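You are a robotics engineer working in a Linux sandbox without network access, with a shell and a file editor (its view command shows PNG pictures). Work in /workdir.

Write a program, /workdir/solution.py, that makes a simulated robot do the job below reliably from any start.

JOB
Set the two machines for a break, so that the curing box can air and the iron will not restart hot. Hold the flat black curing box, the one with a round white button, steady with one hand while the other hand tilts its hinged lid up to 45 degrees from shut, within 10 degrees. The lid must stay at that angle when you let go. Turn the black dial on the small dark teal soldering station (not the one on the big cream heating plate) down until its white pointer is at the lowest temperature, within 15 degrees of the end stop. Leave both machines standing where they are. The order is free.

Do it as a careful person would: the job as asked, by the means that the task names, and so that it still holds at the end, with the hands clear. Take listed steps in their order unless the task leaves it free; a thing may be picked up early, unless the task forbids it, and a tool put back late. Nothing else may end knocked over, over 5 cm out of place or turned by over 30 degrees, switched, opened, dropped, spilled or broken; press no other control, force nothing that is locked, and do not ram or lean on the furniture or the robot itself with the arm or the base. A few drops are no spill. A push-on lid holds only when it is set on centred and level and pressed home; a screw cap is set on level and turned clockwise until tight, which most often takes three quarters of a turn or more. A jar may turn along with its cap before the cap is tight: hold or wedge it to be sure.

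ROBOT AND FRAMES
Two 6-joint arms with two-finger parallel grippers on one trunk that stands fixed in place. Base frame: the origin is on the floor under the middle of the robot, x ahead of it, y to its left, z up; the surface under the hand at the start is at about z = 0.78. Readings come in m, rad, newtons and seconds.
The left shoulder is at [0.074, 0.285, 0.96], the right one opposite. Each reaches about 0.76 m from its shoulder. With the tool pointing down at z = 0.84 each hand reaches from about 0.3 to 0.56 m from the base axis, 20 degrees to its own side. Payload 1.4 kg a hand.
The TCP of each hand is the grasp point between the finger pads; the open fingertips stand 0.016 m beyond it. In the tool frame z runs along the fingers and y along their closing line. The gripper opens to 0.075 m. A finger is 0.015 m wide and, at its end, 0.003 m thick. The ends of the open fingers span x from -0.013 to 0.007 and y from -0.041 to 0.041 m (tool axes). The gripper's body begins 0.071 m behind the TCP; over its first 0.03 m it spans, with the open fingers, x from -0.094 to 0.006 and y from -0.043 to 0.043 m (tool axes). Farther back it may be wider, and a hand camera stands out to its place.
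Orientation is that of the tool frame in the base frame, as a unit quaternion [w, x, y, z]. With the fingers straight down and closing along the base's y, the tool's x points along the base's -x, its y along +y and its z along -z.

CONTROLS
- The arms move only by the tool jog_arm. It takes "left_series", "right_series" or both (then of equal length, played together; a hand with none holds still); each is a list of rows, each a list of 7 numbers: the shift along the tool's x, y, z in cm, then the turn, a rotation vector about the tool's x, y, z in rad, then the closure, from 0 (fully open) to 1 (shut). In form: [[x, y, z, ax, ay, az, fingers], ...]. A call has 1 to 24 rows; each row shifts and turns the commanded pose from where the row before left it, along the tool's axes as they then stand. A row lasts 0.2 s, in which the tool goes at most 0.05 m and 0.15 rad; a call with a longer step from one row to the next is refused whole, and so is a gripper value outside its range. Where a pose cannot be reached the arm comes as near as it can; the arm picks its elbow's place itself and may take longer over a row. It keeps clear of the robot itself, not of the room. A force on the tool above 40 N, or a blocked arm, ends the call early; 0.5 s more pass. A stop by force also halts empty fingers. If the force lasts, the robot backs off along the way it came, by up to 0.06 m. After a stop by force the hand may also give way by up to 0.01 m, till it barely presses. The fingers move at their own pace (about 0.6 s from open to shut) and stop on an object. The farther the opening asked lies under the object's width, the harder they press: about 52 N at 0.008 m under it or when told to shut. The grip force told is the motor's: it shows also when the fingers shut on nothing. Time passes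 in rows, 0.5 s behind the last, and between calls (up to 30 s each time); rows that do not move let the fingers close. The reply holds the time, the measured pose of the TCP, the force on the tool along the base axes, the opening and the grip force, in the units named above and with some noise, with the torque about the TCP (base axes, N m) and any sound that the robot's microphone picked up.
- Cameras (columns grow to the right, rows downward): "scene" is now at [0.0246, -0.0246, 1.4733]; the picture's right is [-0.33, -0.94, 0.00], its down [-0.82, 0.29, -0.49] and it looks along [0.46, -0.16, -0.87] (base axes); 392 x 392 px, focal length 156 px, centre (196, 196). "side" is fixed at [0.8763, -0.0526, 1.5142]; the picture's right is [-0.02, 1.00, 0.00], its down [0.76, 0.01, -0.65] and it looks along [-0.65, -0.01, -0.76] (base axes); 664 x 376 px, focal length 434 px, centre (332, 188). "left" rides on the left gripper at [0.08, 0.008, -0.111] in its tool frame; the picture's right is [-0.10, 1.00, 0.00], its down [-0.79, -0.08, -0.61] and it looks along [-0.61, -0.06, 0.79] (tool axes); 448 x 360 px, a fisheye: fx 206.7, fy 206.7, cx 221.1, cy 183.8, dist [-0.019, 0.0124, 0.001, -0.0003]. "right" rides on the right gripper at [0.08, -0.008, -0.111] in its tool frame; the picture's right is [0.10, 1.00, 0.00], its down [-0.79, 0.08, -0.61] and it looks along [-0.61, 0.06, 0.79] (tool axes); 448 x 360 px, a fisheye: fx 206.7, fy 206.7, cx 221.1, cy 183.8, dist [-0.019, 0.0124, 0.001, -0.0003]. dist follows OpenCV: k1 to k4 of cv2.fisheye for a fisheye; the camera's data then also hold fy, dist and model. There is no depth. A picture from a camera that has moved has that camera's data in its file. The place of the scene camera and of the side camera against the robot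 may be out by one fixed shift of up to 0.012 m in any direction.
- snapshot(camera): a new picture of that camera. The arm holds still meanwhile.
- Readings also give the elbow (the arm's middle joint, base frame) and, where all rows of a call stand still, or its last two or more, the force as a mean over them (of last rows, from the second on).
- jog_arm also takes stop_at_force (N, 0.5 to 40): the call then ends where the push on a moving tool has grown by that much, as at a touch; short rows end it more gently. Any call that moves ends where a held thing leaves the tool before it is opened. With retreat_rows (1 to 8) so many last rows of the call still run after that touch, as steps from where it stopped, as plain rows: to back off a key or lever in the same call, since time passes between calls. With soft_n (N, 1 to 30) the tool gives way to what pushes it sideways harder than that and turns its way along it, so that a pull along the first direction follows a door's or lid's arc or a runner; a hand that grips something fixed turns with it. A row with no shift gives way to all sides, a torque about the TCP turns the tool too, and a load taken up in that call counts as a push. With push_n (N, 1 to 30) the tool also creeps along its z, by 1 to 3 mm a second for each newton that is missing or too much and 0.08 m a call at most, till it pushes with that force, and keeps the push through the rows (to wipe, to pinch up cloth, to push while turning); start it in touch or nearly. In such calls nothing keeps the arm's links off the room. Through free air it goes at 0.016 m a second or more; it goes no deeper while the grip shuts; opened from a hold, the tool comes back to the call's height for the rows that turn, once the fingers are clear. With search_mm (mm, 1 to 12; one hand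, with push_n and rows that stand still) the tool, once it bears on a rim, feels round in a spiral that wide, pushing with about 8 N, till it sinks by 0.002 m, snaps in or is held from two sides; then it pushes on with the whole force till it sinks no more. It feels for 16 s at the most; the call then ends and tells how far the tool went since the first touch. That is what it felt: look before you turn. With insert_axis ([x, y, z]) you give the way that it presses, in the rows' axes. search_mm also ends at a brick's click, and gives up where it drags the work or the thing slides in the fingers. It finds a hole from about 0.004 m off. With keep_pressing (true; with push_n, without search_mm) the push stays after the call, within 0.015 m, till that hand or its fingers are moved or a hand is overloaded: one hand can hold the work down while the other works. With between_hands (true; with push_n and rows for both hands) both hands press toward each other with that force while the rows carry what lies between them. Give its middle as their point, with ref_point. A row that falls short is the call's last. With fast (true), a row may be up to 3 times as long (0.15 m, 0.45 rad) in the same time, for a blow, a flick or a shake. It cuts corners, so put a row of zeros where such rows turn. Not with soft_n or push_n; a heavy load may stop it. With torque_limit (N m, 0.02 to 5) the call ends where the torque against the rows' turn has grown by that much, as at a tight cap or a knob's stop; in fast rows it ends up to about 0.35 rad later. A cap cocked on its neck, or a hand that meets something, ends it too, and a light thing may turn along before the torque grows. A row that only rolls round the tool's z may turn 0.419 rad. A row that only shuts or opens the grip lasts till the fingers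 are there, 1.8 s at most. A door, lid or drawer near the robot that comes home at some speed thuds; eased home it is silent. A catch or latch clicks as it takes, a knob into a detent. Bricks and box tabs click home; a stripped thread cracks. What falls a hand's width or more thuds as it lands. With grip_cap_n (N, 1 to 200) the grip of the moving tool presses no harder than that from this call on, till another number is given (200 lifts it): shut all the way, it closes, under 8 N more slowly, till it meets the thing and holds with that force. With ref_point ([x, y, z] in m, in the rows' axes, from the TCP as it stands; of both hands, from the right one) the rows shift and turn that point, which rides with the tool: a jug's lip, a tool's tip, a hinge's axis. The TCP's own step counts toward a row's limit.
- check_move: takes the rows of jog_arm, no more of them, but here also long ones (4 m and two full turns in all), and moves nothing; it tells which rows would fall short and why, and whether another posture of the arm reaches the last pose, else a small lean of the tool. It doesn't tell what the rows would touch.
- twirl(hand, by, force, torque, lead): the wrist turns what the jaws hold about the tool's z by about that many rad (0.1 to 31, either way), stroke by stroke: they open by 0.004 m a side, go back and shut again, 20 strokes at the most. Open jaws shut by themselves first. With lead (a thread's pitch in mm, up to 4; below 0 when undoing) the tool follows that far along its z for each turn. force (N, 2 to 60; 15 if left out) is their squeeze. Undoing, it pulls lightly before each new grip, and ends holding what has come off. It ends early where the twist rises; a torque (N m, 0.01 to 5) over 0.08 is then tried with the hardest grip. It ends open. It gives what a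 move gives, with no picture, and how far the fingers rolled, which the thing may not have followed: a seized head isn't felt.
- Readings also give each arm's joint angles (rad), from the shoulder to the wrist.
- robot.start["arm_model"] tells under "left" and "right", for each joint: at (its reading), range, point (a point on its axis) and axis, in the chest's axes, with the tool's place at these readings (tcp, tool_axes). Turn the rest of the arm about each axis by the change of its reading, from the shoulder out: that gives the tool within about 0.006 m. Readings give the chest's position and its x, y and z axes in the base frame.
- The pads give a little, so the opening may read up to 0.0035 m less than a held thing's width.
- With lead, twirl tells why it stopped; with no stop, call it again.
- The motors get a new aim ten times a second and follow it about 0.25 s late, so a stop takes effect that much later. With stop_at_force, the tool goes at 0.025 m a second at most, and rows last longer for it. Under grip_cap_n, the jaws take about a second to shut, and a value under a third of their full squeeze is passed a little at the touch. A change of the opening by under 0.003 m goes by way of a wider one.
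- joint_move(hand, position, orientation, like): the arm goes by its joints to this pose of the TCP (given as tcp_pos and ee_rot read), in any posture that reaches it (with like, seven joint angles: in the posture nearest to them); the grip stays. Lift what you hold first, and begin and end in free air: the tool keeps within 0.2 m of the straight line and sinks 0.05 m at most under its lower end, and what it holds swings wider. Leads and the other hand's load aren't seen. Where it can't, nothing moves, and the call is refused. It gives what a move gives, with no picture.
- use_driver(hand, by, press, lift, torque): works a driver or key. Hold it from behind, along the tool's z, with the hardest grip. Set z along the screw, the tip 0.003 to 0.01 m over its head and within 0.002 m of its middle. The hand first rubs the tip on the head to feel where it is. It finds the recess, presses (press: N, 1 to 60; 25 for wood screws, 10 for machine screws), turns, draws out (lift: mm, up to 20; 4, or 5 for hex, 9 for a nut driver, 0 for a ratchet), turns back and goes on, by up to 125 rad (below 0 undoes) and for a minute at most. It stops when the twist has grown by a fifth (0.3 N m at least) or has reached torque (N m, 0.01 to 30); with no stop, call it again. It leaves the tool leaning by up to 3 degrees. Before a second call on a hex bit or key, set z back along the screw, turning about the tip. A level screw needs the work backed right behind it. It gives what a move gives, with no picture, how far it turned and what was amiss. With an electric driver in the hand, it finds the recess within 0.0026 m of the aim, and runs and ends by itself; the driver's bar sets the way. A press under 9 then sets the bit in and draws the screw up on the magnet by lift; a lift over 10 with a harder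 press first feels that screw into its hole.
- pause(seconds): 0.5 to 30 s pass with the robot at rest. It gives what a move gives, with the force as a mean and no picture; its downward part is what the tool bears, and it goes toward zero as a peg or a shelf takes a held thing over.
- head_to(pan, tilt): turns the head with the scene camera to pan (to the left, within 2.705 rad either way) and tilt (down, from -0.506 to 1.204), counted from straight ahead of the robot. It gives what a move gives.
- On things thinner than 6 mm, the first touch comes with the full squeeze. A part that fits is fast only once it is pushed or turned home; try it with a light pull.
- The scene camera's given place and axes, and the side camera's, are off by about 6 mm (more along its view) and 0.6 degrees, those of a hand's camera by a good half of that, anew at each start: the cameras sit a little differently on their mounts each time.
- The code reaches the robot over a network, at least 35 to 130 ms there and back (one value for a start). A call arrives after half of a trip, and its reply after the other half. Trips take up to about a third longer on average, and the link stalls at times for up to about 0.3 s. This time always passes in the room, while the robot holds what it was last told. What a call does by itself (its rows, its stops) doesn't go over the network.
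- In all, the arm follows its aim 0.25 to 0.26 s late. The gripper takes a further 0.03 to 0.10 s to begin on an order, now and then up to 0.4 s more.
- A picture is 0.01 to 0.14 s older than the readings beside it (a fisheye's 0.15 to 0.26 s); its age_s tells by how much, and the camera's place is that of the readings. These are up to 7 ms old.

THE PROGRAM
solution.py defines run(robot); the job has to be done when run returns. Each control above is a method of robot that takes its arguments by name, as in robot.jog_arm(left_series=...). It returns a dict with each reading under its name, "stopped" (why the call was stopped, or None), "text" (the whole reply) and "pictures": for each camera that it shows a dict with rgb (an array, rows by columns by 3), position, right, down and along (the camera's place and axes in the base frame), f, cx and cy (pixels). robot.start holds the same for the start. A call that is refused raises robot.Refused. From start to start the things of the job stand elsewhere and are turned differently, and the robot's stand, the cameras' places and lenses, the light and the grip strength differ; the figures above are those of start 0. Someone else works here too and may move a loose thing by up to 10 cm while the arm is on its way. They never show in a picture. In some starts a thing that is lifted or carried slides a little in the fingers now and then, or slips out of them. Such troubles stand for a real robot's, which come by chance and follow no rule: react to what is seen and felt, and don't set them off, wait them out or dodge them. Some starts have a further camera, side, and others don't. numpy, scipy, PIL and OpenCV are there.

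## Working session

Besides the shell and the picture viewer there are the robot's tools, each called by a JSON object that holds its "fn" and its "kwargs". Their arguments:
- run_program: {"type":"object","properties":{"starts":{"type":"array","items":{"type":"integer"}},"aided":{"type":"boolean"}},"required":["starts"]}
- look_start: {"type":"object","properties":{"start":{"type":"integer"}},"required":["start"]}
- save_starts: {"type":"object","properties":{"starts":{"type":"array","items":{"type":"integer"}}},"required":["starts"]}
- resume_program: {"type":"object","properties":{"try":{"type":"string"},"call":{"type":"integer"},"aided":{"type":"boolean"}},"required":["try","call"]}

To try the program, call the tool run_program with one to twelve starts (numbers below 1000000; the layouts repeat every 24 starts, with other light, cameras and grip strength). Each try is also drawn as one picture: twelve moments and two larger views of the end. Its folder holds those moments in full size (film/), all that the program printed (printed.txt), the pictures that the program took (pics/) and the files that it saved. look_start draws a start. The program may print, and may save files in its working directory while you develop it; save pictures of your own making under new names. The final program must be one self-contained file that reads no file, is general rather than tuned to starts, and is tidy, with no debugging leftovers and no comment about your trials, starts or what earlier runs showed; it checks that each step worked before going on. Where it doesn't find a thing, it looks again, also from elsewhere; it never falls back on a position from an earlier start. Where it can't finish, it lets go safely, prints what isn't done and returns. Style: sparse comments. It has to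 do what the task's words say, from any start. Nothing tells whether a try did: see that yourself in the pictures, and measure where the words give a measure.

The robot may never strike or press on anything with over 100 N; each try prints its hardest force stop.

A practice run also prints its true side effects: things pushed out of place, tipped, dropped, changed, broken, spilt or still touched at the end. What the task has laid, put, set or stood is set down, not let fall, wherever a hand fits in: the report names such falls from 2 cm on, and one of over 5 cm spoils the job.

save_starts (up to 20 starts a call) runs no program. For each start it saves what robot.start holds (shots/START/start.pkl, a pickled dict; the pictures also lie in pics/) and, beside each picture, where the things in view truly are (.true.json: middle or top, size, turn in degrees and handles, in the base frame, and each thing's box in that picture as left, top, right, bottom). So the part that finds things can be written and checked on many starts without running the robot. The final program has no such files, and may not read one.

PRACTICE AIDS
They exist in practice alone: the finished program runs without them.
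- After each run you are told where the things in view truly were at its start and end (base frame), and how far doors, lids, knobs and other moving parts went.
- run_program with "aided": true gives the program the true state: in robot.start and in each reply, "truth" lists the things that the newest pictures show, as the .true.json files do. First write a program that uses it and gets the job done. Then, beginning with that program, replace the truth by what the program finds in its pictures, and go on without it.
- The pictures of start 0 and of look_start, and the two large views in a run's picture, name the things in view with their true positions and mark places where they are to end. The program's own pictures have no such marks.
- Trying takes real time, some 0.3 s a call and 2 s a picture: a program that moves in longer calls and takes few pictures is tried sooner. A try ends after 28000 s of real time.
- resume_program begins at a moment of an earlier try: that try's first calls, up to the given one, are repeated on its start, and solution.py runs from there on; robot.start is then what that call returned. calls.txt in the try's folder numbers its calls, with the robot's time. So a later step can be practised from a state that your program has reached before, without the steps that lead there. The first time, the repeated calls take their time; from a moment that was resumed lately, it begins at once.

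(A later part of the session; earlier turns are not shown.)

```bash
cd /workdir && cat src/c_rig.py
```

```text
# ---------------------------------------------------------------- the robot

SURE, LIKELY = 0.48, 0.36


class Rig:
    """The robot, the poses it was last told to take, and the machines as last seen.

    `slack` is how far friction keeps each joint behind its command, `slip` takes a hand's
    readings to where that hand is among the machines, and `way_out` holds the poses by which
    each hand that is at work gets back into free air.
    """

    def __init__(self, robot):
        self.robot, self.readings = robot, robot.start
        self.told = {hand: self.tool(hand) for hand in SIDE}
        self.width = dict.fromkeys(SIDE, FULL_OPEN)
        self.slack = dict.fromkeys(SIDE, np.zeros(6))
        self.mount = dict.fromkeys(SIDE, NO_CHANGE)
        self.slip = dict.fromkeys(SIDE, NO_CHANGE)
        self.things, self.way_out, self.plans = {}, {}, []
        self.awake, self.lid_angle, self.setbacks = False, 0.0, 0

    def tool(self, hand):
        turn = Rotation.from_quat(np.roll(self.readings[hand + "_ee_rot"], -1))
        return Pose(np.array(self.readings[hand + "_tcp_pos"]), turn.as_matrix())

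    def opening(self, hand):
        return self.readings[hand + "_grip_width"]

    def balls(self, hand, poses=None):
        centres, radii = arm_balls(hand, poses or [self.tool(hand)], self.width[hand])
        return self.slip[hand].out(centres), radii

    def gaps(self, hand, path):
        """The arm's least distances on a path from each machine, the fixtures and the other arm."""
        balls = self.balls(hand, path)
        fixtures = fixture_gaps(balls).min() - 0.008
        other = arms_gap(balls, self.balls(OTHER[hand])) - 0.01
        return np.array([thing.gaps(balls).min() for thing in self.things.values()] + [fixtures, other])

    def rows(self, hand, path):
        steps = [at.inverse() @ to for at, to in zip([self.told[hand], *path], path)]
        return [np.r_[100 * step.p, rotvec(step.R), 1 - self.width[hand] / FULL_OPEN].tolist() for step in steps]

    def allows(self, hand, path):
        """Whether the robot finds a path within reach and clear of itself."""
        rows = self.rows(hand, path[::-(len(path) // 24 + 1)][::-1])
        try:
            return "fall short" not in self.robot.check_move(**{hand + "_series": rows})["text"]
        except self.robot.Refused:
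            return False

    def play(self, paths, **options):
        """Take each hand in `paths` through its poses, one a row."""
        count = max(map(len, paths.values()))
        paths = {hand: path + path[-1:] * (count - len(path)) for hand, path in paths.items()}
        for hand, path in paths.items():
            q, room = joints(hand, [self.told[hand], *path])
            if room.min() < min(0, room[0]) - 0.015:
                raise Setback(f"the {hand} hand cannot reach that far")
            for step in np.diff(q, axis=0):
                self.slack[hand] = np.clip(self.slack[hand] + step, -JOINT_LAG, JOINT_LAG)
        for first in range(0, count, 24):
            parts = {hand: path[first:first + 24] for hand, path in paths.items()}
            series = {hand + "_series": self.rows(hand, part) for hand, part in parts.items()}
            try:
                self.readings = self.robot.jog_arm(**series, **options)
            except self.robot.Refused as refusal:
                raise Setback(f"a move was refused ({refusal})") from None
            trouble = self.readings["stopped"] or next((k for k in self.readings if "out of reach" in k), None)
            if trouble:
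                self.told.update({hand: self.tool(hand) for hand in paths})
                raise Setback(f"a move ended early ({trouble})")
            self.told.update({hand: part[-1] for hand, part in parts.items()})

    def move(self, hand, pose, step=0.02):
        self.play({hand: line(self.told[hand], within_reach(hand, pose), step)})

    def leading(self, hand, path):
        """The commands that take the hand's reading along a path in spite of the joints' friction."""
        told, *q = joints(hand, [self.told[hand], self.tool(hand), *path])[0]
        slack, commands = self.slack[hand], []
        droop = told - slack - q[0]
        for before, at in zip(q, q[1:]):
            slack = np.clip(slack + 4 * (at - before), -JOINT_LAG, JOINT_LAG)
            commands.append(tool_pose(hand, at + slack + droop))
        return commands

    def settle(self, hand, pose, within=np.inf):
        """Move until the reading, which trails the command, is at the pose."""
        pose = within_reach(hand, pose)
        for _ in range(3):
            self.play({hand: self.leading(hand, line(self.tool(hand), pose, 0.008, 0.06))})
            if norm(self.told[hand].p - self.tool(hand).p) > 0.028:
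                raise Setback(f"something holds the {hand} hand back")
            if norm((pose.out(TIP) - self.tool(hand).out(TIP)) / within) < 1:
                break

    def grip(self, hand, width, **options):
        self.width[hand] = width
        self.play({hand: [self.told[hand]]}, **options)

    def travel(self, hand, goal):
        """Go through free air, by way of higher or nearer poses if the direct way is tight."""
        start, ways = self.told[hand], []
        wanted = np.minimum(0.035, self.gaps(hand, [start, goal]) - 0.003)
        detours = (0, 0), (0.05, 0), (0.02, 0.07), (0.12, 0), (0.03, 0.15)
        for first, last in sorted(product(detours, repeat=2), key=np.sum):
            a, b = raised(hand, start, *first), raised(hand, goal, *last)
            path = line(start, a, 0.03) * any(first) + sweep(hand, a, b) + line(b, goal) * any(last)
            gaps = self.gaps(hand, path)
            if np.all(gaps >= np.minimum(wanted, 0.012)):
                ways.append((max(0, *(wanted - gaps)), path))
        path = next((path for _, path in sorted(ways, key=lambda w: w[0]) if self.allows(hand, path)), None)
        if not path:
            raise Setback(f"no free way for the {hand} hand")
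        self.play({hand: path})
        self.slip[hand] = NO_CHANGE

    def withdraw(self):
        """Let go and back out, the hand that came last first."""
        for hand in reversed(list(self.way_out)):
            if self.width[hand] == 0 and self.opening(hand) > 0.005:
                self.grip(hand, min(FULL_OPEN, self.opening(hand) + 0.027))
            for pose in self.way_out.pop(hand):
                self.move(hand, pose)
            self.move(hand, staging_pose(self, hand, self.told[hand]))

    def view(self, hand):
        self.readings = self.robot.pause(seconds=0.5)
        tool, (centres, radii) = self.tool(hand), self.balls(OTHER[hand])
        view = View(self.robot.snapshot(camera=hand)["pictures"][hand], tool @ self.mount[hand] @ tool.inverse())
        view.hide_own_hand(tool, self.opening(hand))
        view.hide_balls((self.slip[hand].into(centres), radii))
        return view

    def neighbours(self, hand, thing):
        """The other machines, in terms of this hand's readings."""
        others = (other for other in self.things.values() if other.model is not thing.model)
        return [other._replace(pose=self.slip[hand].inverse() @ other.pose) for other in others]

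    def sight(self, hand, thing, play=1e-4):
        """A new view, and the machine in it in terms of this hand's readings."""
        view = self.view(hand)
        clear = view.past(self.neighbours(hand, thing))
        seen = track(clear, thing, play)
        if seen.support < SURE:
            seen = max(seen, detect(clear, thing.model, thing.angle) or seen, key=lambda f: f.support)
        if seen.support < LIKELY:
            raise Setback(f"lost sight of the {thing.model.name}")
        if norm(seen.pose.p - thing.pose.p) > 0.045 or abs(wrap(seen.pose.yaw - thing.pose.yaw)) > 0.2:
            raise Setback(f"the {thing.model.name} has been moved")
        self.slip[hand] = self.things[thing.model].pose @ seen.pose.inverse()
        return view, seen


def sweep(hand, start, goal):
    """The way between two poses on which all joints turn evenly."""
    (a, b), _ = joints(hand, [start, goal])
    coarse = [tool_pose(hand, q) for q in np.linspace(a, b, 9)]
    rows = max(max(norm(v.p - u.p) / 0.035, norm(rotvec(u.R.T @ v.R)) / 0.13) for u, v in zip(coarse, coarse[1:]))
    path = [tool_pose(hand, q) for q in np.linspace(a, b, int(8 * rows) + 2)[1:-1]] + [goal]
    return [pose for u, v in zip([start] + path, path) for pose in line(u, v, 0.045, 0.145)]


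# ---------------------------------------------------------------- looking around

# Heading (toward the hand's own side), lean and distance from the shoulder.
LOOKOUTS = [(-0.4, 0.45, 0.36), (-0.55, 0.55, 0.47), (-0.1, 0.5, 0.43), (-0.85, 0.35, 0.38), (0.45, 0.45, 0.36)]
PARKED, FACING_WALL = (-0.15, 0.45, 0.3), (-0.4, 1.0, 0.36)


def lookout(hand, heading, lean, out):
    place = arm_base(hand) + rot(Z * heading * SIDE[hand]) @ X * out + 0.07 * Z
    return within_reach(hand, Pose(place, aim(heading * SIDE[hand], lean)))


def park(rig, hands=SIDE):
    for hand in sorted(hands, key=lambda h: rig.told[h].p[0]):
        if norm(rig.told[hand].p - lookout(hand, *PARKED).p) > 0.01:
            rig.travel(hand, lookout(hand, *PARKED))


def note_machines(rig, views):
    for model, angles in (BOX, {0.0, rig.lid_angle / 2, rig.lid_angle}), (STATION, {0.0}), (FAN, {0.0}):
        fits = [(view, detect(view, model, angle)) for view in views for angle in angles]
        fits = [levelled(view, seen, seen) for view, seen in fits if seen and seen.support > SURE]
        if fits:
            rig.things[model] = max(fits, key=lambda f: f.support)


def wake_up(rig):
    """Unfold the arms, find how their cameras sit, and take a first look at the bench."""
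    for hand, at in list(rig.told.items()):
        cramped = max(0, 0.3 - norm((at.p - arm_base(hand))[:2]))
        if at.p[2] < 0.98:
            rig.move(hand, raised(hand, at, cramped / 8, -cramped / 2))
            rig.move(hand, raised(hand, at, 1.0 - at.p[2], -cramped))
    rig.play({hand: sweep(hand, rig.told[hand], lookout(hand, *FACING_WALL)) for hand in SIDE})
    for hand in SIDE:
        shots = []
        for width in 0, FULL_OPEN:
            rig.grip(hand, width)
            shots.append((rig.view(hand), rig.tool(hand), rig.opening(hand)))
        rig.mount[hand] = camera_mount(shots)
    rig.play({hand: sweep(hand, rig.told[hand], lookout(hand, *LOOKOUTS[0])) for hand in SIDE})
    note_machines(rig, [rig.view(hand) for hand in SIDE])
    rig.awake = True


def find(rig, model):
    """Look from one place after another until the machine shows."""
    if not rig.awake:
        wake_up(rig)
    for place in np.roll(LOOKOUTS, -rig.setbacks, 0):
        if model in rig.things:
            break
        views = []
        for hand in SIDE:
            park(rig, [OTHER[hand]])
            rig.width[hand] = FULL_OPEN
            rig.travel(hand, lookout(hand, *place))
            views.append(rig.view(hand))
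        note_machines(rig, views)
    if model not in rig.things:
        raise Setback(f"the {model.name} is nowhere to be seen")
    return rig.things[model]


def inspect(rig, thing, hands, height, play=1e-4):
    """Look at a machine from near by, and note anew where it and its neighbours stand."""
    park(rig)
    poses = ((hand, inspection_pose(rig, hand, thing, height)) for hand in hands)
    hand, pose = next((found for found in poses if found[1]), (None, None))
    if not pose:
        raise Setback(f"the {thing.model.name} is out of reach")
    rig.travel(hand, pose)
    rig.grip(hand, FULL_OPEN)
    view, seen = rig.sight(hand, thing, play)
    if seen.support < SURE:
        raise Setback(f"the {thing.model.name} does not show clearly")
    for expected in rig.neighbours(hand, thing):
        found = track(view, expected)
        rig.things[found.model] = levelled(view, found if found.support > SURE else expected, seen)
    rig.things[thing.model] = levelled(view, seen, seen)
    rig.slip[hand] = rig.things[thing.model].pose @ seen.pose.inverse()
    return hand, view, seen
```

```bash
cd /workdir && cat src/d_plan.py src/e_job.py
```

```text
# ---------------------------------------------------------------- planning

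LID_GOAL = 45 * DEG
ROOM = 0.15
UNSAFE = 100

# Points on the surface of the shut fingers, from their ends back (tool axes).
SKIN = np.array([
    (x, side * np.interp(z, (-52, -13, 16), (23.5, 6.5, 3)), z) for z in np.r_[16:-14:-2, -14:-50:-4]
    for x in np.linspace(7, np.interp(z, (-50, -27, 4, 16), (-50, -32, -14, -6)), 6) for side in (1, -1)]) / 1000
PINCH = np.array([0.002, 0, 0.0103])
TAB_EDGE = np.array([TAB.mid[0], *TAB.lo[1:]])
BITE, DIP = 0.011, 6.5 * DEG


def shortfall(share):
    """Cost of having only a share of a wanted margin; under a quarter of it is unsafe."""
    return 8 * np.maximum(0, 1 - share)**2 + UNSAFE * (share < 0.25)


def crowding(things, balls, but):
    """Cost, for each pose, of coming near the fixtures or the other machines."""
    bulk, want = balls[1] > 0.0105, np.clip(2 * balls[1], 0.015, 0.03)
    cost = shortfall(fixture_gaps(balls)[..., bulk].min(-1) / 0.025)
    for thing in (thing for thing in things.values() if thing.model is not but):
        off_switch = thing.gaps(balls, thing.model.solids[1:2]) / 0.035
        cost += shortfall(np.minimum(thing.gaps(balls) / want, off_switch).min(-1))
    return cost


def ahead(points):
    """How far down in the hand's picture points lie (tool axes); the fingertips are at 0.55."""
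    return np.arctan2(CAMERA[0] - points[..., 0], points[..., 2] - CAMERA[2])


def blindness(tools):
    """Cost of a poor view of the box, for each of many tool poses in the box's frame."""
    points = (BOX.points[::11] - tools.p[:, None]) @ tools.R
    shown = np.mean((np.abs(ahead(points) - 0.37) < 0.54) & (np.abs(unit(points - CAMERA)[..., 1]) < 0.75), 1)
    return 12 * np.maximum(0, 0.8 - shown)**2 + 30 * np.maximum(0, 0.07 - (tools.p + tools.R @ CAMERA)[:, 2])


def inspection_pose(rig, hand, thing, height):
    """A pose from which the hand's camera looks down at the whole machine, as steeply as the arm allows."""
    options, turns, point = [], (0, -0.4, 0.4), thing.pose.p
    outline = thing.pose.out(thing.model.shape(thing.angle)[::7])
    for lean, back, turn, up in product(np.arange(10, 56, 5) * DEG, (0, 0.02, 0.04, 0.07, 0.1), turns, (0, 0.04, 0.08)):
        heading = bearing(hand, point) + turn
        pose = Pose(point + Z * (height + up) - rot(Z * heading) @ X * back, aim(heading, lean))
        angles = ahead(pose.into(outline))
        if angles.min() > -0.15 and angles.mean() < 0.45:
            unusual = abs(turn - turns[rig.setbacks % 3])
            options.append((unit(point - pose.out(CAMERA))[2] + 0.3 * unusual + 4 * up, pose))
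    poses = [pose for _, pose in sorted(options, key=lambda o: o[0])]
    for pose, room in zip(poses, joints(hand, poses)[1]):
        if room > 0.04 and rig.gaps(hand, [pose]).min() > 0.025:
            return pose
    return None


def staging_pose(rig, hand, goal):
    """A pose near the goal that leaves room for the readings' error, with a free line down to it."""
    least, options = np.minimum(rig.gaps(hand, [goal]), 0.02), []
    for offset in lattice(0.025, 2, 2, 2) + 0.075 * Z:
        pose = within_reach(hand, goal.shifted(offset))
        if joints(hand, [pose])[1][0] > 0.02:
            squeeze = max(0, (least - rig.gaps(hand, line(pose, goal))).max())
            cost = np.maximum(0, 0.04 - rig.gaps(hand, [pose])).sum() + 3 * squeeze + 0.2 * norm(offset)
            options.append((cost, pose))
    if not options:
        raise Setback(f"the {hand} hand finds no way in")
    return min(options, key=lambda o: o[0])[1]


def dial_grasp(heading, lean):
    """Tool pose in the station's frame with the pads on the dial and the tips off the case."""
    R = aim(heading, lean)
    return Pose(DIAL.mid - R @ PINCH, R)


def plan_dial(things, hand, turn):
    """Lean, first heading (station's frame) and length of a stroke that turns the dial down."""
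    station, plans = things[STATION].pose, []
    outward = bearing(hand, station.p) - station.yaw
    for strokes, lean, skew in product((1, 2, 3, 6), np.arange(15, 56, 3) * DEG, np.arange(-30, 31, 15) * DEG):
        stroke = turn / strokes
        first = outward + skew - stroke / 2
        poses = [station @ dial_grasp(first + f * stroke, lean) for f in (0, 0.5, 1)]
        poses += [pose.shifted(0.03 * Z) for pose in poses]
        room = joints(hand, poses)[1].min()
        if stroke < 90 * DEG and room > ROOM / 3:
            cost = crowding(things, arm_balls(hand, poses, 0.05), STATION).max() + shortfall(room / ROOM)
            plans.append((cost + 0.8 * strokes + 3 * lean**2 + 0.2 * abs(skew), lean, first, stroke))
    if not plans or min(plans)[0] > UNSAFE:
        raise Setback("the dial is out of reach")
    return min(plans)[1:]


def hold_pose(hold):
    """Tool pose in the box's frame with the shut fingertips on the panel.

    A hold is heading, lean and roll, then x and y of the spot that is pressed.
    """
    heading, lean, roll, x, y = hold.T
    R = aim(heading, lean, roll)
    ends = R @ SKIN[:12].T
    low = ends[..., 2, :].min(-1)
    weight = np.exp((low[..., None, None] - ends[..., 2:, :]) / 0.001)
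    foot = ((ends * weight).sum(-1) / weight.sum(-1)).T
    return Pose(np.stack([x - foot[0], y - foot[1], -low], -1), R)


def skin(tools):
    return tools.p[..., None, :] + SKIN @ tools.R.swapaxes(-1, -2)


def hook_pose(hook, angle):
    """Tool pose in the box's frame with the edge of the lid's tab resting on the shut, slanting fingers.

    A hook is heading, lean and roll, then x of the fingertips from the middle of the tab.
    """
    heading, lean, roll, aside = hook.T
    R = aim(heading, lean, roll)
    x, y, z = (R @ SKIN.T).T.swapaxes(0, 1)
    dx, dy = aside - x[:12].mean(0), BITE - y.max(0)
    below_tab = (y + dy > 0) & (np.abs(x + dx) < TAB.half[0] + 0.001)
    dz = -np.where(below_tab, z, z.min(0)).max(0)
    return Pose(BOX.joint(angle).out(TAB_EDGE) + np.stack([dx, dy, dz], -1), R)


def hook_entry(hook, angle):
    """The poses above, before and under the tab."""
    under = hook_pose(hook, angle - DIP)
    before = under.shifted(-0.012 * under.R[..., 2] - 0.013 * Y)
    return before.shifted(0.028 * Z), before, under


def bite(tools, angle=0.0):
    """How far shut fingers at these poses (box's frame) reach in under the tab."""
    x, y, _ = (BOX.joint(angle).into(skin(tools)[..., :36, :]) - TAB_EDGE).T
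    return np.minimum(y, TAB.half[0] - np.abs(x)).max(0)


def resting_angle(tool):
    """The lid's angle when its tab lies on shut fingers at this pose (box's frame)."""
    x, y, z = (skin(tool) - BOX.pivot).T
    edge = TAB_EDGE - BOX.pivot
    in_reach = (np.hypot(y, z) < norm(edge[1:])) & (np.abs(x - edge[0]) < TAB.half[0])
    if not in_reach.any():
        raise Setback("the fingers slipped off the lid")
    return (np.arctan2(z, -y) - edge[2] / np.hypot(y, z))[in_reach].max()


def reach_cost(things, hand, stages):
    """Cost of each of many ways through some stages (box's frame), and the arm's balls (stage, way)."""
    poses, shape = [things[BOX].pose @ stage for stage in stages], (len(stages), len(stages[0].p))
    centres, radii = arm_balls(hand, poses, 0)
    balls = centres.reshape(*shape, -1, 3), radii
    room = joints(hand, poses)[1].reshape(shape).min(0)
    return shortfall(room / ROOM) + crowding(things, balls, BOX).max(0) + blindness(stages[0]), balls


def hold_cost(things, hand, holds):
    at, (_, lean, _, x, y) = hold_pose(holds), holds.T
    cost, (centres, radii) = reach_cost(things, hand, [at.shifted(0.025 * Z), at])
    fingers = things[BOX].pose.out(skin(at)[:, ::5]), 0
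    bulk = centres[1][:, radii > 0.0105], radii[radii > 0.0105]
    lids = [things[BOX]._replace(angle=angle) for angle in (0, 0.3, 0.6, 0.87)]
    off_lid = np.min([lid.gaps(balls, [LID, TAB]).min(1) / want
                      for lid in lids for balls, want in ((fingers, 0.014), (bulk, 0.025))], 0)
    off_button = things[BOX].gaps(fingers, [BUTTON]).min(1) / 0.015
    off_edge = np.minimum(BODY.hi[0] - x, BODY.hi[1] - np.abs(y)) / 0.014
    cost += shortfall(off_lid) + 2 * shortfall(off_button) + shortfall(off_edge) + lean**2 + (y / 0.05)**2
    return cost, (centres[1:], radii)


def hook_cost(things, hand, hooks):
    stages = [*hook_entry(hooks, 0), hook_pose(hooks, 0.45), hook_pose(hooks, 0.85), hook_entry(hooks, LID_GOAL)[1]]
    cost, (centres, radii) = reach_cost(things, hand, stages)
    for stage, angle in (2, 0), (4, 0.85):
        bulk = centres[stage][:, radii > 0.0105], radii[radii > 0.0105]
        cost += shortfall(things[BOX]._replace(angle=angle).gaps(bulk).min(1) / 0.02)
    fingers = skin(stages[2])[:, :200]
    off_tab, off_bench = TAB.distance(fingers).min(1) / 0.009, (fingers[..., 2].min(1) - BODY.lo[2]) / 0.006
    cost += shortfall((bite(stages[2]) - 0.006) / 0.005) + 2 * shortfall(off_tab) + shortfall(off_bench)
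    return cost, (centres, radii)


def plan_lid(things, tried=()):
    """The hand that holds, its hold and the other hand's hook, by random search away from the plans tried."""
    rng, plans = np.random.default_rng(len(tried)), []
    for hand in SIDE:
        a, b = (bearing(h, things[BOX].pose.p) - things[BOX].pose.yaw for h in (hand, OTHER[hand]))
        low = np.array([a - 1.4, 0.2, -2, 0.056, -0.039, b - 1.4, 0.6, -2, -0.012])
        high = np.array([a + 1.4, 1.2, 2, 0.072, 0.034, b + 1.4, 1.3, 2, 0.012])
        pool = rng.uniform(low, high, (4000, 9))
        holds = pool[hold_cost(things, hand, pool[:, :5])[0].argsort()[:150], :5]
        hooks = pool[hook_cost(things, OTHER[hand], pool[:, 5:])[0].argsort()[:150], 5:]
        pool = np.c_[rng.choice(holds, 2000), rng.choice(hooks, 2000)]
        for spread in np.geomspace(0.1, 0.01, 10):
            hold_part, holder = hold_cost(things, hand, pool[:, :5])
            hook_part, lifter = hook_cost(things, OTHER[hand], pool[:, 5:])
            gap = [arms_gap((holder[0][:, k], holder[1]), (lifter[0][:, k], lifter[1])) for k in range(len(pool))]
            cost = hold_part + hook_part + 2 * shortfall(np.array(gap) / 0.045)
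            for _, hold, hook in (plan for plan in tried if plan[0] == hand):
                cost += np.exp(-4 * norm(pool[:, :5] - hold)**2) + np.exp(-4 * norm(pool[:, 5:] - hook)**2)
            best = pool[cost.argsort()[:40]]
            mixed = np.c_[best[:, :5], rng.permutation(best[:, 5:])]
            varied = np.repeat(best, 10, 0) + spread * (high - low) * rng.normal(size=(400, 9)) * rng.random((400, 9))
            pool = np.vstack([best, mixed, np.clip(varied, low, high)])
        plans.append((cost.min(), hand, best[0, :5], best[0, 5:]))
    cost, *plan = min(plans, key=lambda p: p[0])
    if cost > UNSAFE:
        raise Setback("the two hands cannot both get at the curing box")
    return plan


# ---------------------------------------------------------------- the job

HOLD_FORCE, LID_FORCE = 6.0, 0.5
ROUNDS = 7


def steer(rig, hand, seen, local, within):
    """Bring the fingertips to a pose in the machine's frame, until a new picture agrees."""
    for leeway in 1, 1.15, 1.3, 1.45, 1.6:
        rig.settle(hand, seen.pose @ local, 0.8 * within)
        _, seen = rig.sight(hand, seen)
        if norm((seen.pose.into(rig.tool(hand).out(TIP)) - local.out(TIP)) / within) < leeway:
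            return seen
    raise Setback(f"the {hand} hand does not get to its place")


def approach(rig, hand, model, local):
    """Come from free air to a pose in the machine's frame, looking on the way."""
    thing = rig.things[model]
    rig.slip[hand] = NO_CHANGE
    stage = staging_pose(rig, hand, thing.pose @ local)
    rig.travel(hand, stage)
    _, seen = rig.sight(hand, thing)
    rig.way_out[hand] = []
    for pose in line(thing.pose.inverse() @ stage, local, 0.05, 1)[:-1]:
        seen = steer(rig, hand, seen, pose, 0.01)
    return steer(rig, hand, seen, local, 0.007)


def turn_dial_down(rig):
    """One round at the dial; true if it is seen to be down already."""
    station = find(rig, STATION)
    hands = sorted(SIDE, key=lambda h: norm(station.pose.p - arm_base(h)))
    hand, view, station = inspect(rig, station, hands, 0.075)
    angle = read_dial(view, station)
    if angle is None:
        raise Setback("the dial's pointer does not show")
    if angle < 8 * DEG:
        return True
    lean, first, stroke = plan_dial(rig.things, hand, angle)
    grasp = dial_grasp(first, lean)
    rig.width[hand] = 0.05
    station = approach(rig, hand, STATION, grasp.shifted(0.02 * Z))
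    rig.way_out[hand] = [rig.told[hand].shifted(0.01 * Z)]
    station = steer(rig, hand, station, grasp, 0.004)
    rig.grip(hand, 0, grip_cap_n=18)
    if abs(rig.opening(hand) - 2 * DIAL.half[0]) > 0.005:
        rig.grip(hand, 0.05)
        raise Setback("the fingers missed the dial")
    at = rig.tool(hand)
    arm = at.R @ (at.into(station.pose.out(DIAL.mid)) * [1, 0, 1])
    turns = rot(np.outer(np.linspace(0, stroke, int(stroke / 0.07) + 2)[1:], station.pose.R[:, 2]))
    try:
        rig.play({hand: rig.leading(hand, [within_reach(hand, Pose(at.p + arm - R @ arm, R @ at.R)) for R in turns])})
    finally:
        rig.way_out[hand] = [rig.tool(hand).shifted(0.04 * Z)]
    return False


def press_panel(rig, hand, hold):
    """Pin the box down with the shut fingertips, well off its button."""
    at = hold_pose(hold)
    box = approach(rig, hand, BOX, at.shifted(0.03 * Z))
    box = steer(rig, hand, box, at.shifted(0.014 * Z), np.array([0.003, 0.003, 0.008]))
    rig.settle(hand, box.pose @ at.shifted(0.003 * Z))
    touching = within_reach(hand, rig.told[hand].shifted(-0.003 * Z))
    rig.way_out[hand] = [touching, touching.shifted(0.04 * Z)]
    rig.play({hand: [pressing(hand, touching, -force * Z) for force in np.linspace(0, HOLD_FORCE, 8)]})
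    if norm(box.pose.into(rig.tool(hand).out(TIP)) - at.out(TIP)) > 0.014:
        raise Setback("the holding fingers slid off the curing box")


def hook_tab(rig, hand, hook):
    """Slide the shut fingers in under the lid's tab."""
    above, before, under = hook_entry(hook, rig.lid_angle)
    box = approach(rig, hand, BOX, above)
    rig.way_out[hand] = [box.pose @ above.shifted(0.01 * Z)]
    box = steer(rig, hand, box, before, 0.005)
    rig.way_out[hand].insert(0, rig.told[hand])
    for least in BITE - 0.003, BITE - 0.005:
        rig.settle(hand, box.pose @ under)
        _, box = rig.sight(hand, box)
        at = box.pose.inverse() @ rig.tool(hand)
        if bite(at, box.angle) > least and resting_angle(at) < box.angle + DEG:
            return box
    raise Setback("the fingers did not get under the lid's tab")


def lift_lid(rig, hand, hook):
    """Carry the tab along its arc. Shortfalls are made up along the arc alone, as the tab clings to the fingers."""
    held_at = rig.tool(OTHER[hand]).p
    box = hook_tab(rig, hand, hook)
    at = rig.tool(hand)
    angle = resting_angle(box.pose.inverse() @ at)
    lids = [box.pose @ BOX.joint(a) for a in np.arange(angle, LID_GOAL + 14 * DEG, DEG)]
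    path = [within_reach(hand, at.shifted(lid.out(TAB_EDGE) - lids[0].out(TAB_EDGE))) for lid in lids]
    commands = [pressing(hand, pose, min(1, k / 8) * LID_FORCE * lid.R[:, 2])
                for k, (pose, lid) in enumerate(zip(rig.leading(hand, path), lids))]
    while angle < LID_GOAL - 2 * DEG:
        count = int(np.clip(0.6 * (LID_GOAL - angle) / DEG + 1, 2, 21))
        rows, commands = commands[:count][::-3][::-1], commands[count:]
        if not rows:
            raise Setback("the lid does not give")
        rig.way_out[hand] = [box.pose @ hook_entry(hook, angle + count * DEG)[1].shifted(-0.01 * Y)]
        rig.play({hand: rows})
        note_lid(rig, resting_angle(box.pose.inverse() @ rig.tool(hand)))
        _, box = rig.sight(hand, box._replace(angle=rig.lid_angle), 0.1)
        angle = resting_angle(box.pose.inverse() @ rig.tool(hand))
        if norm(rig.tool(OTHER[hand]).p - held_at) > 0.012:
            raise Setback("the holding fingers slid off the curing box")


def note_lid(rig, angle):
    rig.lid_angle = angle if angle > 3 * DEG else 0.0
    rig.things[BOX] = rig.things[BOX]._replace(angle=rig.lid_angle)


def tilt_lid(rig):
    """One round at the box; true if its lid is seen to stand right already."""
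    box = find(rig, BOX)
    hands = sorted(SIDE, key=lambda h: -unit(box.pose.into(arm_base(h)))[1])
    _, view, box = inspect(rig, box, hands, 0.14, 0.2 if box.angle else 1e-4)
    note_lid(rig, read_lid(view, box).angle)
    if abs(rig.lid_angle - LID_GOAL) < 7 * DEG:
        return True
    if rig.lid_angle > LID_GOAL:
        raise Setback("the lid stands too far open")
    rig.plans.append(plan_lid(rig.things, rig.plans))
    holder, hold, hook = rig.plans[-1]
    for hand in SIDE:
        rig.grip(hand, 0)
    park(rig, [OTHER[holder]])
    press_panel(rig, holder, hold)
    lift_lid(rig, OTHER[holder], hook)
    return False


def clear_hands(rig):
    for action in rig.withdraw, rig.withdraw, lambda: park(rig), lambda: park(rig):
        try:
            action()
        except Setback as setback:
            print(f"While clearing the hands: {setback}.")


def see_to(rig, model, work):
    """Repeat a piece of work until it is seen to be done; gives the reason if it never is."""
    reason = "it does not stay as set"
    for _ in range(ROUNDS):
        try:
            if work(rig):
                return None
            rig.withdraw()
        except Setback as setback:
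            reason = setback
            rig.setbacks += 1
            clear_hands(rig)
            rig.things.pop(model, None)
    return reason


def run(robot):
    rig = Rig(robot)
    for model, work, aim_ in (STATION, turn_dial_down, "turning the dial down"), (BOX, tilt_lid, "tilting the lid"):
        reason = see_to(rig, model, work)
        if reason:
            print(f"Not done: {aim_}, because {reason}.")
    clear_hands(rig)
```

```bash
cd /workdir && cat dev/dial1.py; cat dev/build.sh; cat dev/wrap.py; cat dev/ed.py; cat dev/res.py; cat dev/lg.sh
```

```text
from show import *
def read2(view,station,R=.009,sig=.0014,pri=.05,r0=.003):
    face = lattice(0.0005, 20, 20, 0)
    face = face[norm(face) < R]
    shifts = lattice(0.0005, 4, 4, 0)
    uv = view.project(station.pose.out(face + shifts[:, None] + Z * POINTER_Z))
    light = sample(view.image.mean(2), uv)
    angles = np.arange(-50, 290, 1) * DEG
    along, beside, _ = (rot(np.outer(angles - LOWEST_MARK, Z)) @ face.T).swapaxes(0, 1)
    bars = np.exp(-(beside**2 + np.minimum(along - r0, 0)**2) / (2*sig**2))
    match = unit(light - light.mean(1)[:, None]) @ unit(bars - bars.mean(1)[:, None]).T
    match = (match - pri*1e6 * norm(shifts)[:, None]**2).max(0)
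    return angles[match.argmax()], match.max()
if __name__=='__main__':
  D=[]
  for n in [24,51,59,25,26,28,29,30,31,32,33,50,34,38,39,74,40,41,42,43,44,46,47,53]:
    S=[d for d in shots(n) if d['seen'] and d['seen'].model is STATION and d['width']>.07]
    D+=[(n,d,0 if d is S[-1] else 70) for d in S]
  e=np.array([(read_dial(d['view'],d['seen']) or np.nan)/DEG-t for n,d,t in D]); print('old',np.isnan(e).sum(),np.nanmean(e),np.nanstd(e),np.nanmax(abs(e)))
  for R in .008,.009,.010:
   for sig in .0012,.0017:
    for pri in .02,.06:
      r=np.array([read2(d['view'],d['seen'],R,sig,pri) for n,d,t in D]); T=np.array([t for _,_,t in D]); e=r[:,0]/DEG-T
      print(R,sig,pri,'%.1f %.1f sd %.1f max %.0f minmatch %.2f'%(e[T>0].mean(),e[T==0].mean(),e.std(),abs(e).max(),r[:,1].min()))
cd /workdir; cat src/[a-e]_*.py > dev/sol.py; cat dev/sol.py $1 dev/wrap.py > solution.py


# ======== development wrapper
import pickle as _pk, time as _tm, traceback as _tb
np.set_printoptions(precision=3, suppress=True, linewidth=170, legacy='1.25')
_LOG = []; _TXT = []
def dbg(*a): _TXT.append(' '.join(str(x) for x in a))
class _Spy:
    def __init__(s, r): s._r = r; s.start = r.start; s.Refused = r.Refused; s.n = 0; _LOG.append(('start', {}, r.start))
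    def __getattr__(s, k):
        def f(**kw):
            r = getattr(s._r, k)(**kw); s.n += 1; _LOG.append((k, kw, r))
            return r
        return f
def _hook():
    op, os_ = Rig.play, Rig.sight
    def play(s, paths, **o):
        try: op(s, paths, **o)
        finally:
            for h in paths:
                r = s.readings
                dbg(f"#{s.robot.n} t={r['time']:.1f} {h[0]} n={len(paths[h])}", s.told[h].p, 'err', (1000*(s.tool(h).p-s.told[h].p)).round(1), (rotvec(s.tool(h).R@s.told[h].R.T)/DEG).round(1), 'F', r[h+'_contact_force'], 'w', r[h+'_grip_width'], r['stopped'] or '')
    def sight(s, hand, thing, play=1e-4):
        _LOG.append(('sight', dict(hand=hand, name=thing.model.name, p=thing.pose.p, R=thing.pose.R, angle=thing.angle, play=play, mount=tuple(s.mount[hand]), near=[(t.model.name, tuple(t.pose), t.angle) for t in s.neighbours(hand, thing)]), None))
        v, t = os_(s, hand, thing, play)
        _LOG.append(('seen', dict(p=t.pose.p, R=t.pose.R, angle=t.angle, support=t.support), None))
        dbg(f'  #{s.robot.n} SEE {hand[0]} {t.model.name} {t.support:.2f}', t.pose.p, 'd', (1000*(t.pose.p-thing.pose.p)).round(1), (rotvec(t.pose.R@thing.pose.R.T)/DEG).round(1), 'ang %.1f' % (t.angle/DEG), 'tcp', (1000*t.pose.into(s.tool(hand).out(TIP))).round(1))
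        return v, t
    Rig.play, Rig.sight = play, sight
    def tap(name, show):
        f = globals().get(name)
        if f:
            def g(*a, **k):
                t = _tm.process_time(); r = f(*a, **k); dbg('  ', name, '%.1fs' % (_tm.process_time()-t), show(r, *a)); return r
            globals()[name] = g
    tap('detect', lambda r, *a: r and (r.model.name, r.pose.p, round(float(r.pose.yaw/DEG)), round(float(r.support), 2)))
    tap('camera_mount', lambda r, *a: (_LOG.append(('mount', tuple(r), None)), (1000*(r.out(CAMERA)-CAMERA)).round(1), (rotvec(r.R)/DEG).round(2))[1:])
    tap('resting_angle', lambda r, *a: (round(r/DEG, 1), 'bite', round(1000*bite(a[0], r), 1)))
    tap('read_dial', lambda r, *a: r and round(r/DEG, 1))
    tap('read_lid', lambda r, *a: (round(r.angle/DEG, 1), round(r.support, 2)))
    tap('plan_dial', lambda r, *a: np.array(r)/DEG)
    tap('plan_lid', lambda r, *a: (_LOG.append(('plan', dict(plan=r, things={m.name: (t.pose.p, t.pose.R) for m, t in a[0].items()}), None)), r)[1])
    tap('staging_pose', lambda r, *a: r.p - a[2].p)
    tap('inspect', lambda r, *a: [(m.name[:4], t.pose.p[:2], round(float(t.pose.yaw/DEG)), round(float(t.support), 2)) for m, t in a[0].things.items()])
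    oi = Setback.__init__
    def init(s, *a): oi(s, *a); dbg('SETBACK', *a)
    Setback.__init__ = init
_hook()
_run = run
def run(robot):
    try: _run(_Spy(robot))
    except Exception: print(_tb.format_exc()[-900:])
    finally:
        _pk.dump(_LOG, open('log.pkl', 'wb')); open('dbg.txt', 'w').write('\n'.join(_TXT)+'\n')
def sub(f,a,b):
    f='/workdir/'+F.get(f,f); s=open(f).read(); assert s.count(a)==1,(f,s.count(a),a); open(f,'w').write(s.replace(a,b))
def between(f,a,b,new):
    f='/workdir/'+F.get(f,f); s=open(f).read(); i=s.index(a); j=s.index(b,i) if b else len(s); open(f,'w').write(s[:i]+new+s[j:])
F=dict(a='src/a_geom.py',b='src/b_vision.py',c='src/c_rig.py',d='src/d_plan.py',e='src/e_job.py')
import sys,re,glob
for n in sys.argv[1:]:
    t=open(sorted(glob.glob('/workdir/runs/*_start%s/dbg.txt'%n))[-1]).read()
    ra=re.findall(r"SEE.*\n.*resting_angle.*\((.*), 'bite', (.*)\)",t)
    sup=[float(x) for x in re.findall(r'SEE . \w+ \w+ ([\d.]+)',t)]
    print(n,'sees',len(sup),'min',min(sup+[1]),'dial',*re.findall(r'read_dial \S+ (.*)',t),'| RA',*['%.0f/%.0f'%(float(a),float(b)) for a,b in ra],'| lid',*re.findall(r'read_lid \S+ \((.*),',t),'|','; '.join(re.findall(r'SETBACK (.*)',t)))
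f=$(ls -d /workdir/runs/*_start$1 | tail -1)/dbg.txt
if [ "$2" = all ]; then cat $f; else grep -v '^#' $f; fi | sed 's/soldering station/S/; s/curing box/B/; s/array//g; s/ 0\.[0-9]s//; s/[][(),]/ /g; s/  */ /g; s/resting_angle/RA/'
```

```bash
cd /workdir/dev && cat show.py | head -60; python res.py 40 41 42 43 44 46 47 53; ls ../runs | tail -12; df -h /workdir | tail -1
```

```text
import sys
from common import *
from sol import *
np.set_printoptions(precision=3,suppress=True,linewidth=170)
MOD={m.name:m for m in(BOX,STATION,FAN)}
def rundir(n): return sorted(glob.glob('/workdir/runs/*_start%d/log.pkl'%int(n)))[-1][:-8]
def shots(n):
    L=pickle.load(open(rundir(n)+'/log.pkl','rb')); out=[]; k=-1; ask=None
    class R: start=L[0][2]
    g=Rig(R)
    for name,kw,r in L:
        if name=='mount': g.mount[out[-1]['hand']]=Pose(*kw); continue
        if name=='sight': ask=kw; m=kw['mount']; g.mount[kw['hand']]=Pose(*m) if len(m)==2 else Pose(m,np.eye(3)); continue
        if name=='seen': out[-1]['seen']=Thing(out[-1]['ask'].model,Pose(kw['p'],kw['R']),kw['angle'],kw['support']); continue
        if r is None: continue
        k+=1
        if 'left_tcp_pos' in r: g.readings=r
        if name=='snapshot':
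            h=kw['camera']; d=dict(k=k,hand=h,pic=r['pictures'][h],ask=None,seen=None,truth=r.get('truth'))
            if h in SIDE:
                v=View(d['pic'],g.tool(h)@g.mount[h]@g.tool(h).inverse()); v.rgb=d['pic']['rgb']; v.hide_own_hand(g.tool(h),g.opening(h)); g.width={x:g.opening(x) for x in SIDE}; v.hide_balls(g.balls(OTHER[h])); d.update(view=v,tool=g.tool(h),width=g.opening(h))
                if ask: d.update(ask=Thing(MOD[ask['name']],Pose(ask['p'],ask['R']),ask['angle'],0),play=ask['play'],view=v.past([Thing(MOD[n],Pose(*p),a,1) for n,p,a in ask.get('near',[])]))
                ask=None
            out.append(d)
    return out
def draw(view,th,size=380,label='',dots=True,tool=None):
    c=view.centre; k=size/430
    if th:
        uv=view.project(th.pose.out(th.model.shape(th.angle))); u=np.clip(uv,0,[448,360]); c=(u.min(0)+u.max(0))/2; k=size/(np.ptp(u,axis=0).max()*1.2+10)
    im=cv2.warpAffine(view.rgb,np.c_[np.eye(2)*k,size/2-k*c],(size,size),flags=cv2.INTER_CUBIC)
    im=np.clip(330*(im/255.)**.55,0,255).astype(np.uint8)[:,:,::-1].copy()
    if th and dots:
        keep,n,step=th.model.edges(view,th.pose,th.angle)
        if len(keep):
            off,conf=nearest_edges(view,uv[keep],n,step,2)
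            for p,g in zip(uv[keep],conf*np.exp(-(off/1.2)**2)):
                x,y=np.round((p-c)*k+size/2).astype(int); cv2.rectangle(im,(x,y),(x+1,y+1),(0,255,0) if g>.4 else (0,0,255),-1)
        label+=' %.2f a%.0f'%(th.support,th.angle/DEG)
    cv2.putText(im,label,(3,14),0,0.45,(0,255,255),1); return im
if __name__=='__main__':
    S=shots(sys.argv[1]); ks=list(map(int,sys.argv[2:])); ims=[]; last=None
    for d in S:
        last=d['seen'] or d['ask'] or last
        if ks and d['k'] not in ks: continue
        if 'view' in d: ims.append(draw(d['view'],d['seen'] or d['ask'],label=f"{d['k']} {d['hand']}"))
        else:
            u,v=project(d['pic'],last.pose.p+[0,0,.03]); ims.append(gam(cv2.warpAffine(d['pic']['rgb'],np.array([[2,0,190-2*u],[0,2,250-2*v]]),(380,380),flags=cv2.INTER_CUBIC),.5)[:,:,::-1])
    cv2.imwrite('/workdir/dev/out/a.png',grid(ims[:12],4)); print([(d['k'],d['hand'][0]) for d in S])
40 sees 18 min 0.56 dial 72.8 2.3 | RA -5/11 14/12 32/12 39/12 44/14 | lid 2.2 45.1 | 
41 sees 24 min 0.37 dial None 79.6 None None 74.1 -4.7 | RA -7/10 9/12 35/17 45/17 | lid 1.0 47.2 | the dial's pointer does not show; lost sight of the soldering station; the dial's pointer does not show; the dial's pointer does not show
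42 sees 18 min 0.45 dial 72.8 1.0 | RA -8/7 13/10 32/11 40/12 43/13 | lid -3.1 44.9 | 
43 sees 19 min 0.55 dial 70.4 1.5 | RA -7/8 14/9 32/9 41/9 46/9 | lid 0.8 43.9 | 
44 sees 19 min 0.46 dial 74.5 -3.2 | RA -5/12 14/13 33/16 42/18 45/18 | lid 2.8 46.2 | 
46 sees 18 min 0.44 dial 74.5 1.7 | RA -6/10 12/8 31/8 41/8 46/7 | lid 0.2 46.7 | 
47 sees 24 min 0.55 dial 73.1 -0.8 | RA -5/10 15/10 35/9 40/13 44/12 | lid -0.2 -0.5 44.5 | lost sight of the curing box
53 sees 19 min 0.43 dial 75.1 -2.6 | RA -5/10 13/10 36/14 42/16 45/16 | lid 0.1 49.0 | 
017_start85
018_start45
018_start85
019_start45
020_start40
020_start41
020_start42
020_start43
020_start44
020_start46
020_start47
020_start53
/dev/vda        252G  2.4G   79G   3% /
```

```bash
cd /workdir/dev && bash lg.sh 47 | head -90; cat refit.py
```

```text
 camera_mount -6.1 3.2 5.9 0.39 -0.29 0.13 
 camera_mount 5.5 1. 2.4 0.06 -0.39 0.04 
 detect 1.6s 'B' 0.476 -0.001 0.813 -148 0.8 
 detect 1.7s 'B' 0.481 0.012 0.819 -143 0.77 
 detect 'S' 0.584 0.129 0.83 -97 0.73 
 detect 'S' 0.57 0.147 0.84 -91 0.61 
 detect 'fume fan' 0.513 -0.2 0.779 -94 0.76 
 detect 'fume fan' 0.533 -0.171 0.789 -89 0.77 
 #27 SEE l S 0.74 0.575 0.14 0.83 d -8.2 10.7 1.5 1.2 -2. 0.7 ang 0.0 tcp 8.9 17. 65.9 
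 inspect 'curi' 0.469 0.006 -147 0.7 'sold' 0.574 0.14 -96 0.74 'fume' 0.506 -0.181 -88 0.68 
 read_dial 73.1
 plan_dial 24. 42.288 73.08 
 staging_pose 0. 0. 0.025 
 #31 SEE l S 0.76 0.578 0.139 0.829 d 3.7 -1. 1.2 0.3 -2.3 0.1 ang 0.0 tcp 2.5 -0.9 57.8 
 #34 SEE l S 0.71 0.576 0.138 0.831 d -1.6 -1.4 1.3 -0.1 0.3 -0.5 ang 0.0 tcp 1.6 3.7 29. 
 #39 SEE l S 0.70 0.575 0.14 0.832 d -1.5 2.6 1.6 -0.2 0.5 -0.2 ang 0.0 tcp 2.5 4.3 7.2 
 #42 SEE l S 0.71 0.574 0.141 0.833 d -0.4 0.3 0.5 0.4 0.4 0.3 ang 0.0 tcp 3.1 0.6 9.2 
 staging_pose 0. 0. 0.025 
 #54 SEE l S 0.75 0.574 0.138 0.829 d -0.2 -1.5 1.3 1.4 -2.1 0.5 ang 0.0 tcp -5.8 5.4 64.5 
 inspect 'curi' 0.468 0.006 -147 0.67 'sold' 0.573 0.139 -96 0.75 'fume' 0.506 -0.182 -87 0.68 
 read_dial -0.8
 #61 SEE r B 0.71 0.479 0.014 0.814 d 10.5 8. 0.5 0.7 -2.3 4.3 ang -0.1 tcp 22. 2. 128.3 
 inspect 'curi' 0.478 0.013 -143 0.71 'sold' 0.568 0.149 -90 0.64 'fume' 0.53 -0.172 -89 0.6 
 read_lid -0.2 0.71 
 plan_lid 9.4s 'right' 3.28 0.392 1.324 0.065 0.01 1.745 0.92 -1.448 -0.012 
 staging_pose 0. 0. 0.025 
 #67 SEE r B 0.69 0.48 0.009 0.816 d 1.8 -4.9 2.7 1.4 -2.9 -0.1 ang 0.0 tcp 59.3 7. 54.2 
 #70 SEE r B 0.69 0.48 0.008 0.816 d -0.6 -0.4 0.4 0. 0.2 -0.2 ang 0.0 tcp 62.5 10.4 32.7 
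 #73 SEE r B 0.68 0.479 0.008 0.815 d -0.5 -0.2 -0.8 -0.1 -0.2 -0.1 ang 0.0 tcp 62.1 12.8 20.6 
 staging_pose -0.025 0. 0.025 
 detect 1.5s 'B' 0.337 0.172 0.804 55 0.36 
SETBACK lost sight of the B
 staging_pose 0. 0. 0.025 
 detect 1.4s 'B' 0.482 0.002 0.816 -148 0.77 
 detect 1.4s 'B' 0.481 0.013 0.818 -143 0.72 
 detect 'S' 0.587 0.134 0.835 -96 0.8 
 detect 'S' 0.572 0.15 0.838 -90 0.64 
 detect 'fume fan' 0.517 -0.19 0.787 -94 0.66 
 detect 'fume fan' 0.532 -0.17 0.789 -89 0.7 
 #103 SEE r B 0.69 0.479 0.012 0.815 d -2.2 8.9 2.1 1.9 -2. 5.1 ang -0.9 tcp 31.7 -7.1 130.3 
 inspect 'sold' 0.568 0.149 -90 0.61 'fume' 0.528 -0.174 -89 0.71 'curi' 0.477 0.012 -143 0.69 
 read_lid -0.5 0.7 
 plan_lid 9.8s 'right' 3.643 0.705 -1.254 0.065 0.018 1.421 0.922 1.464 0.012 
 staging_pose 0. 0. 0.025 
 #109 SEE r B 0.56 0.475 0.014 0.818 d -1.9 2.1 4.7 1.7 -2.3 0.4 ang 0.0 tcp 62.3 16.6 54.6 
 #112 SEE r B 0.60 0.474 0.014 0.818 d -1.2 -0. 0.6 -0.2 0.1 0.1 ang 0.0 tcp 64.5 14.9 33.4 
 #115 SEE r B 0.57 0.473 0.014 0.819 d -0.8 -0.2 0.4 -0.1 0.1 0.2 ang 0.0 tcp 64.7 14.4 18.1 
 staging_pose -0.025 0. 0.025 
 #121 SEE l B 0.63 0.474 -0.01 0.824 d -3.4 -21.5 11.2 3.1 -6.3 -4.3 ang 0.0 tcp -2.1 -104.5 35.3 
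 #124 SEE l B 0.55 0.474 -0.008 0.824 d -0.4 1.1 -0.6 -0.2 0.2 -0.5 ang 0.0 tcp -5.4 -73. 18.1 
 #128 SEE l B 0.57 0.471 -0.009 0.824 d -3. -0.5 0.2 0.3 -0.6 0.6 ang 0.0 tcp -10.9 -72.5 -10.8 
 #131 SEE l B 0.60 0.472 -0.006 0.825 d 1.1 2.5 1.1 0.3 0.3 0.7 ang 0.0 tcp -4.9 -73.3 -11.9 
 #134 SEE l B 0.58 0.47 -0.008 0.824 d -1.2 -1.7 -1.3 -0. -0.1 -0. ang 0.0 tcp -8.9 -52.8 -17.2 
 RA -5.3 'bite' 10.2 
 RA -5.3 'bite' 10.2 
 RA 13.4 'bite' 13.1 
 #137 SEE l B 0.57 0.474 -0.01 0.823 d 3.1 -2.1 -0.7 -1.8 -0.8 -0.3 ang 15.3 tcp -8.4 -52.9 22.1 
 RA 14.6 'bite' 10.0 
 RA 34.2 'bite' 11.9 
 #140 SEE l B 0.56 0.474 -0.011 0.82 d 0.4 -1. -2.7 -0. 0.8 -0.7 ang 35.3 tcp -6.9 -38.9 57.4 
 RA 34.6 'bite' 9.2 
 RA 41.2 'bite' 10.1 
 #143 SEE l B 0.61 0.476 -0.007 0.825 d 2. 4.1 4.5 1.1 -0.1 0.9 ang 39.4 tcp -4.1 -29.5 62.2 
 RA 39.9 'bite' 13.4 
 RA 44.3 'bite' 13.7 
 #146 SEE l B 0.62 0.477 -0.007 0.825 d 0.9 0.4 -0.2 -0.2 0.2 -0.1 ang 44.3 tcp -3. -24.4 68.7 
 RA 44.4 'bite' 12.3 
 staging_pose -0.025 0. 0.025 
 staging_pose 0. -0.025 0.025 
 #160 SEE r B 0.59 0.481 0.013 0.812 d 3.4 0.9 -0.8 1.7 -2.3 0.3 ang 44.5 tcp 28.8 -17.8 131.2 
 inspect 1.2s 'sold' 0.57 0.15 -93 0.59 'fume' 0.53 -0.174 -89 0.69 'curi' 0.481 0.013 -142 0.59 
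 read_lid 44.5 0.59 
from show import *
R=[]
for n in map(int,sys.argv[1:]):
    for d in shots(n):
        if d['seen']: t=track(d['view'],d['ask'],d['play']); R.append((t.support,n,d,t))
R.sort(key=lambda r:r[0]); print(np.percentile([r[0] for r in R],[0,10,50,90]))
cv2.imwrite('out/a.png',grid([draw(d['view'],t,label=f"{n}/{d['k']}") for _,n,d,t in R[:24:3]],4))
```

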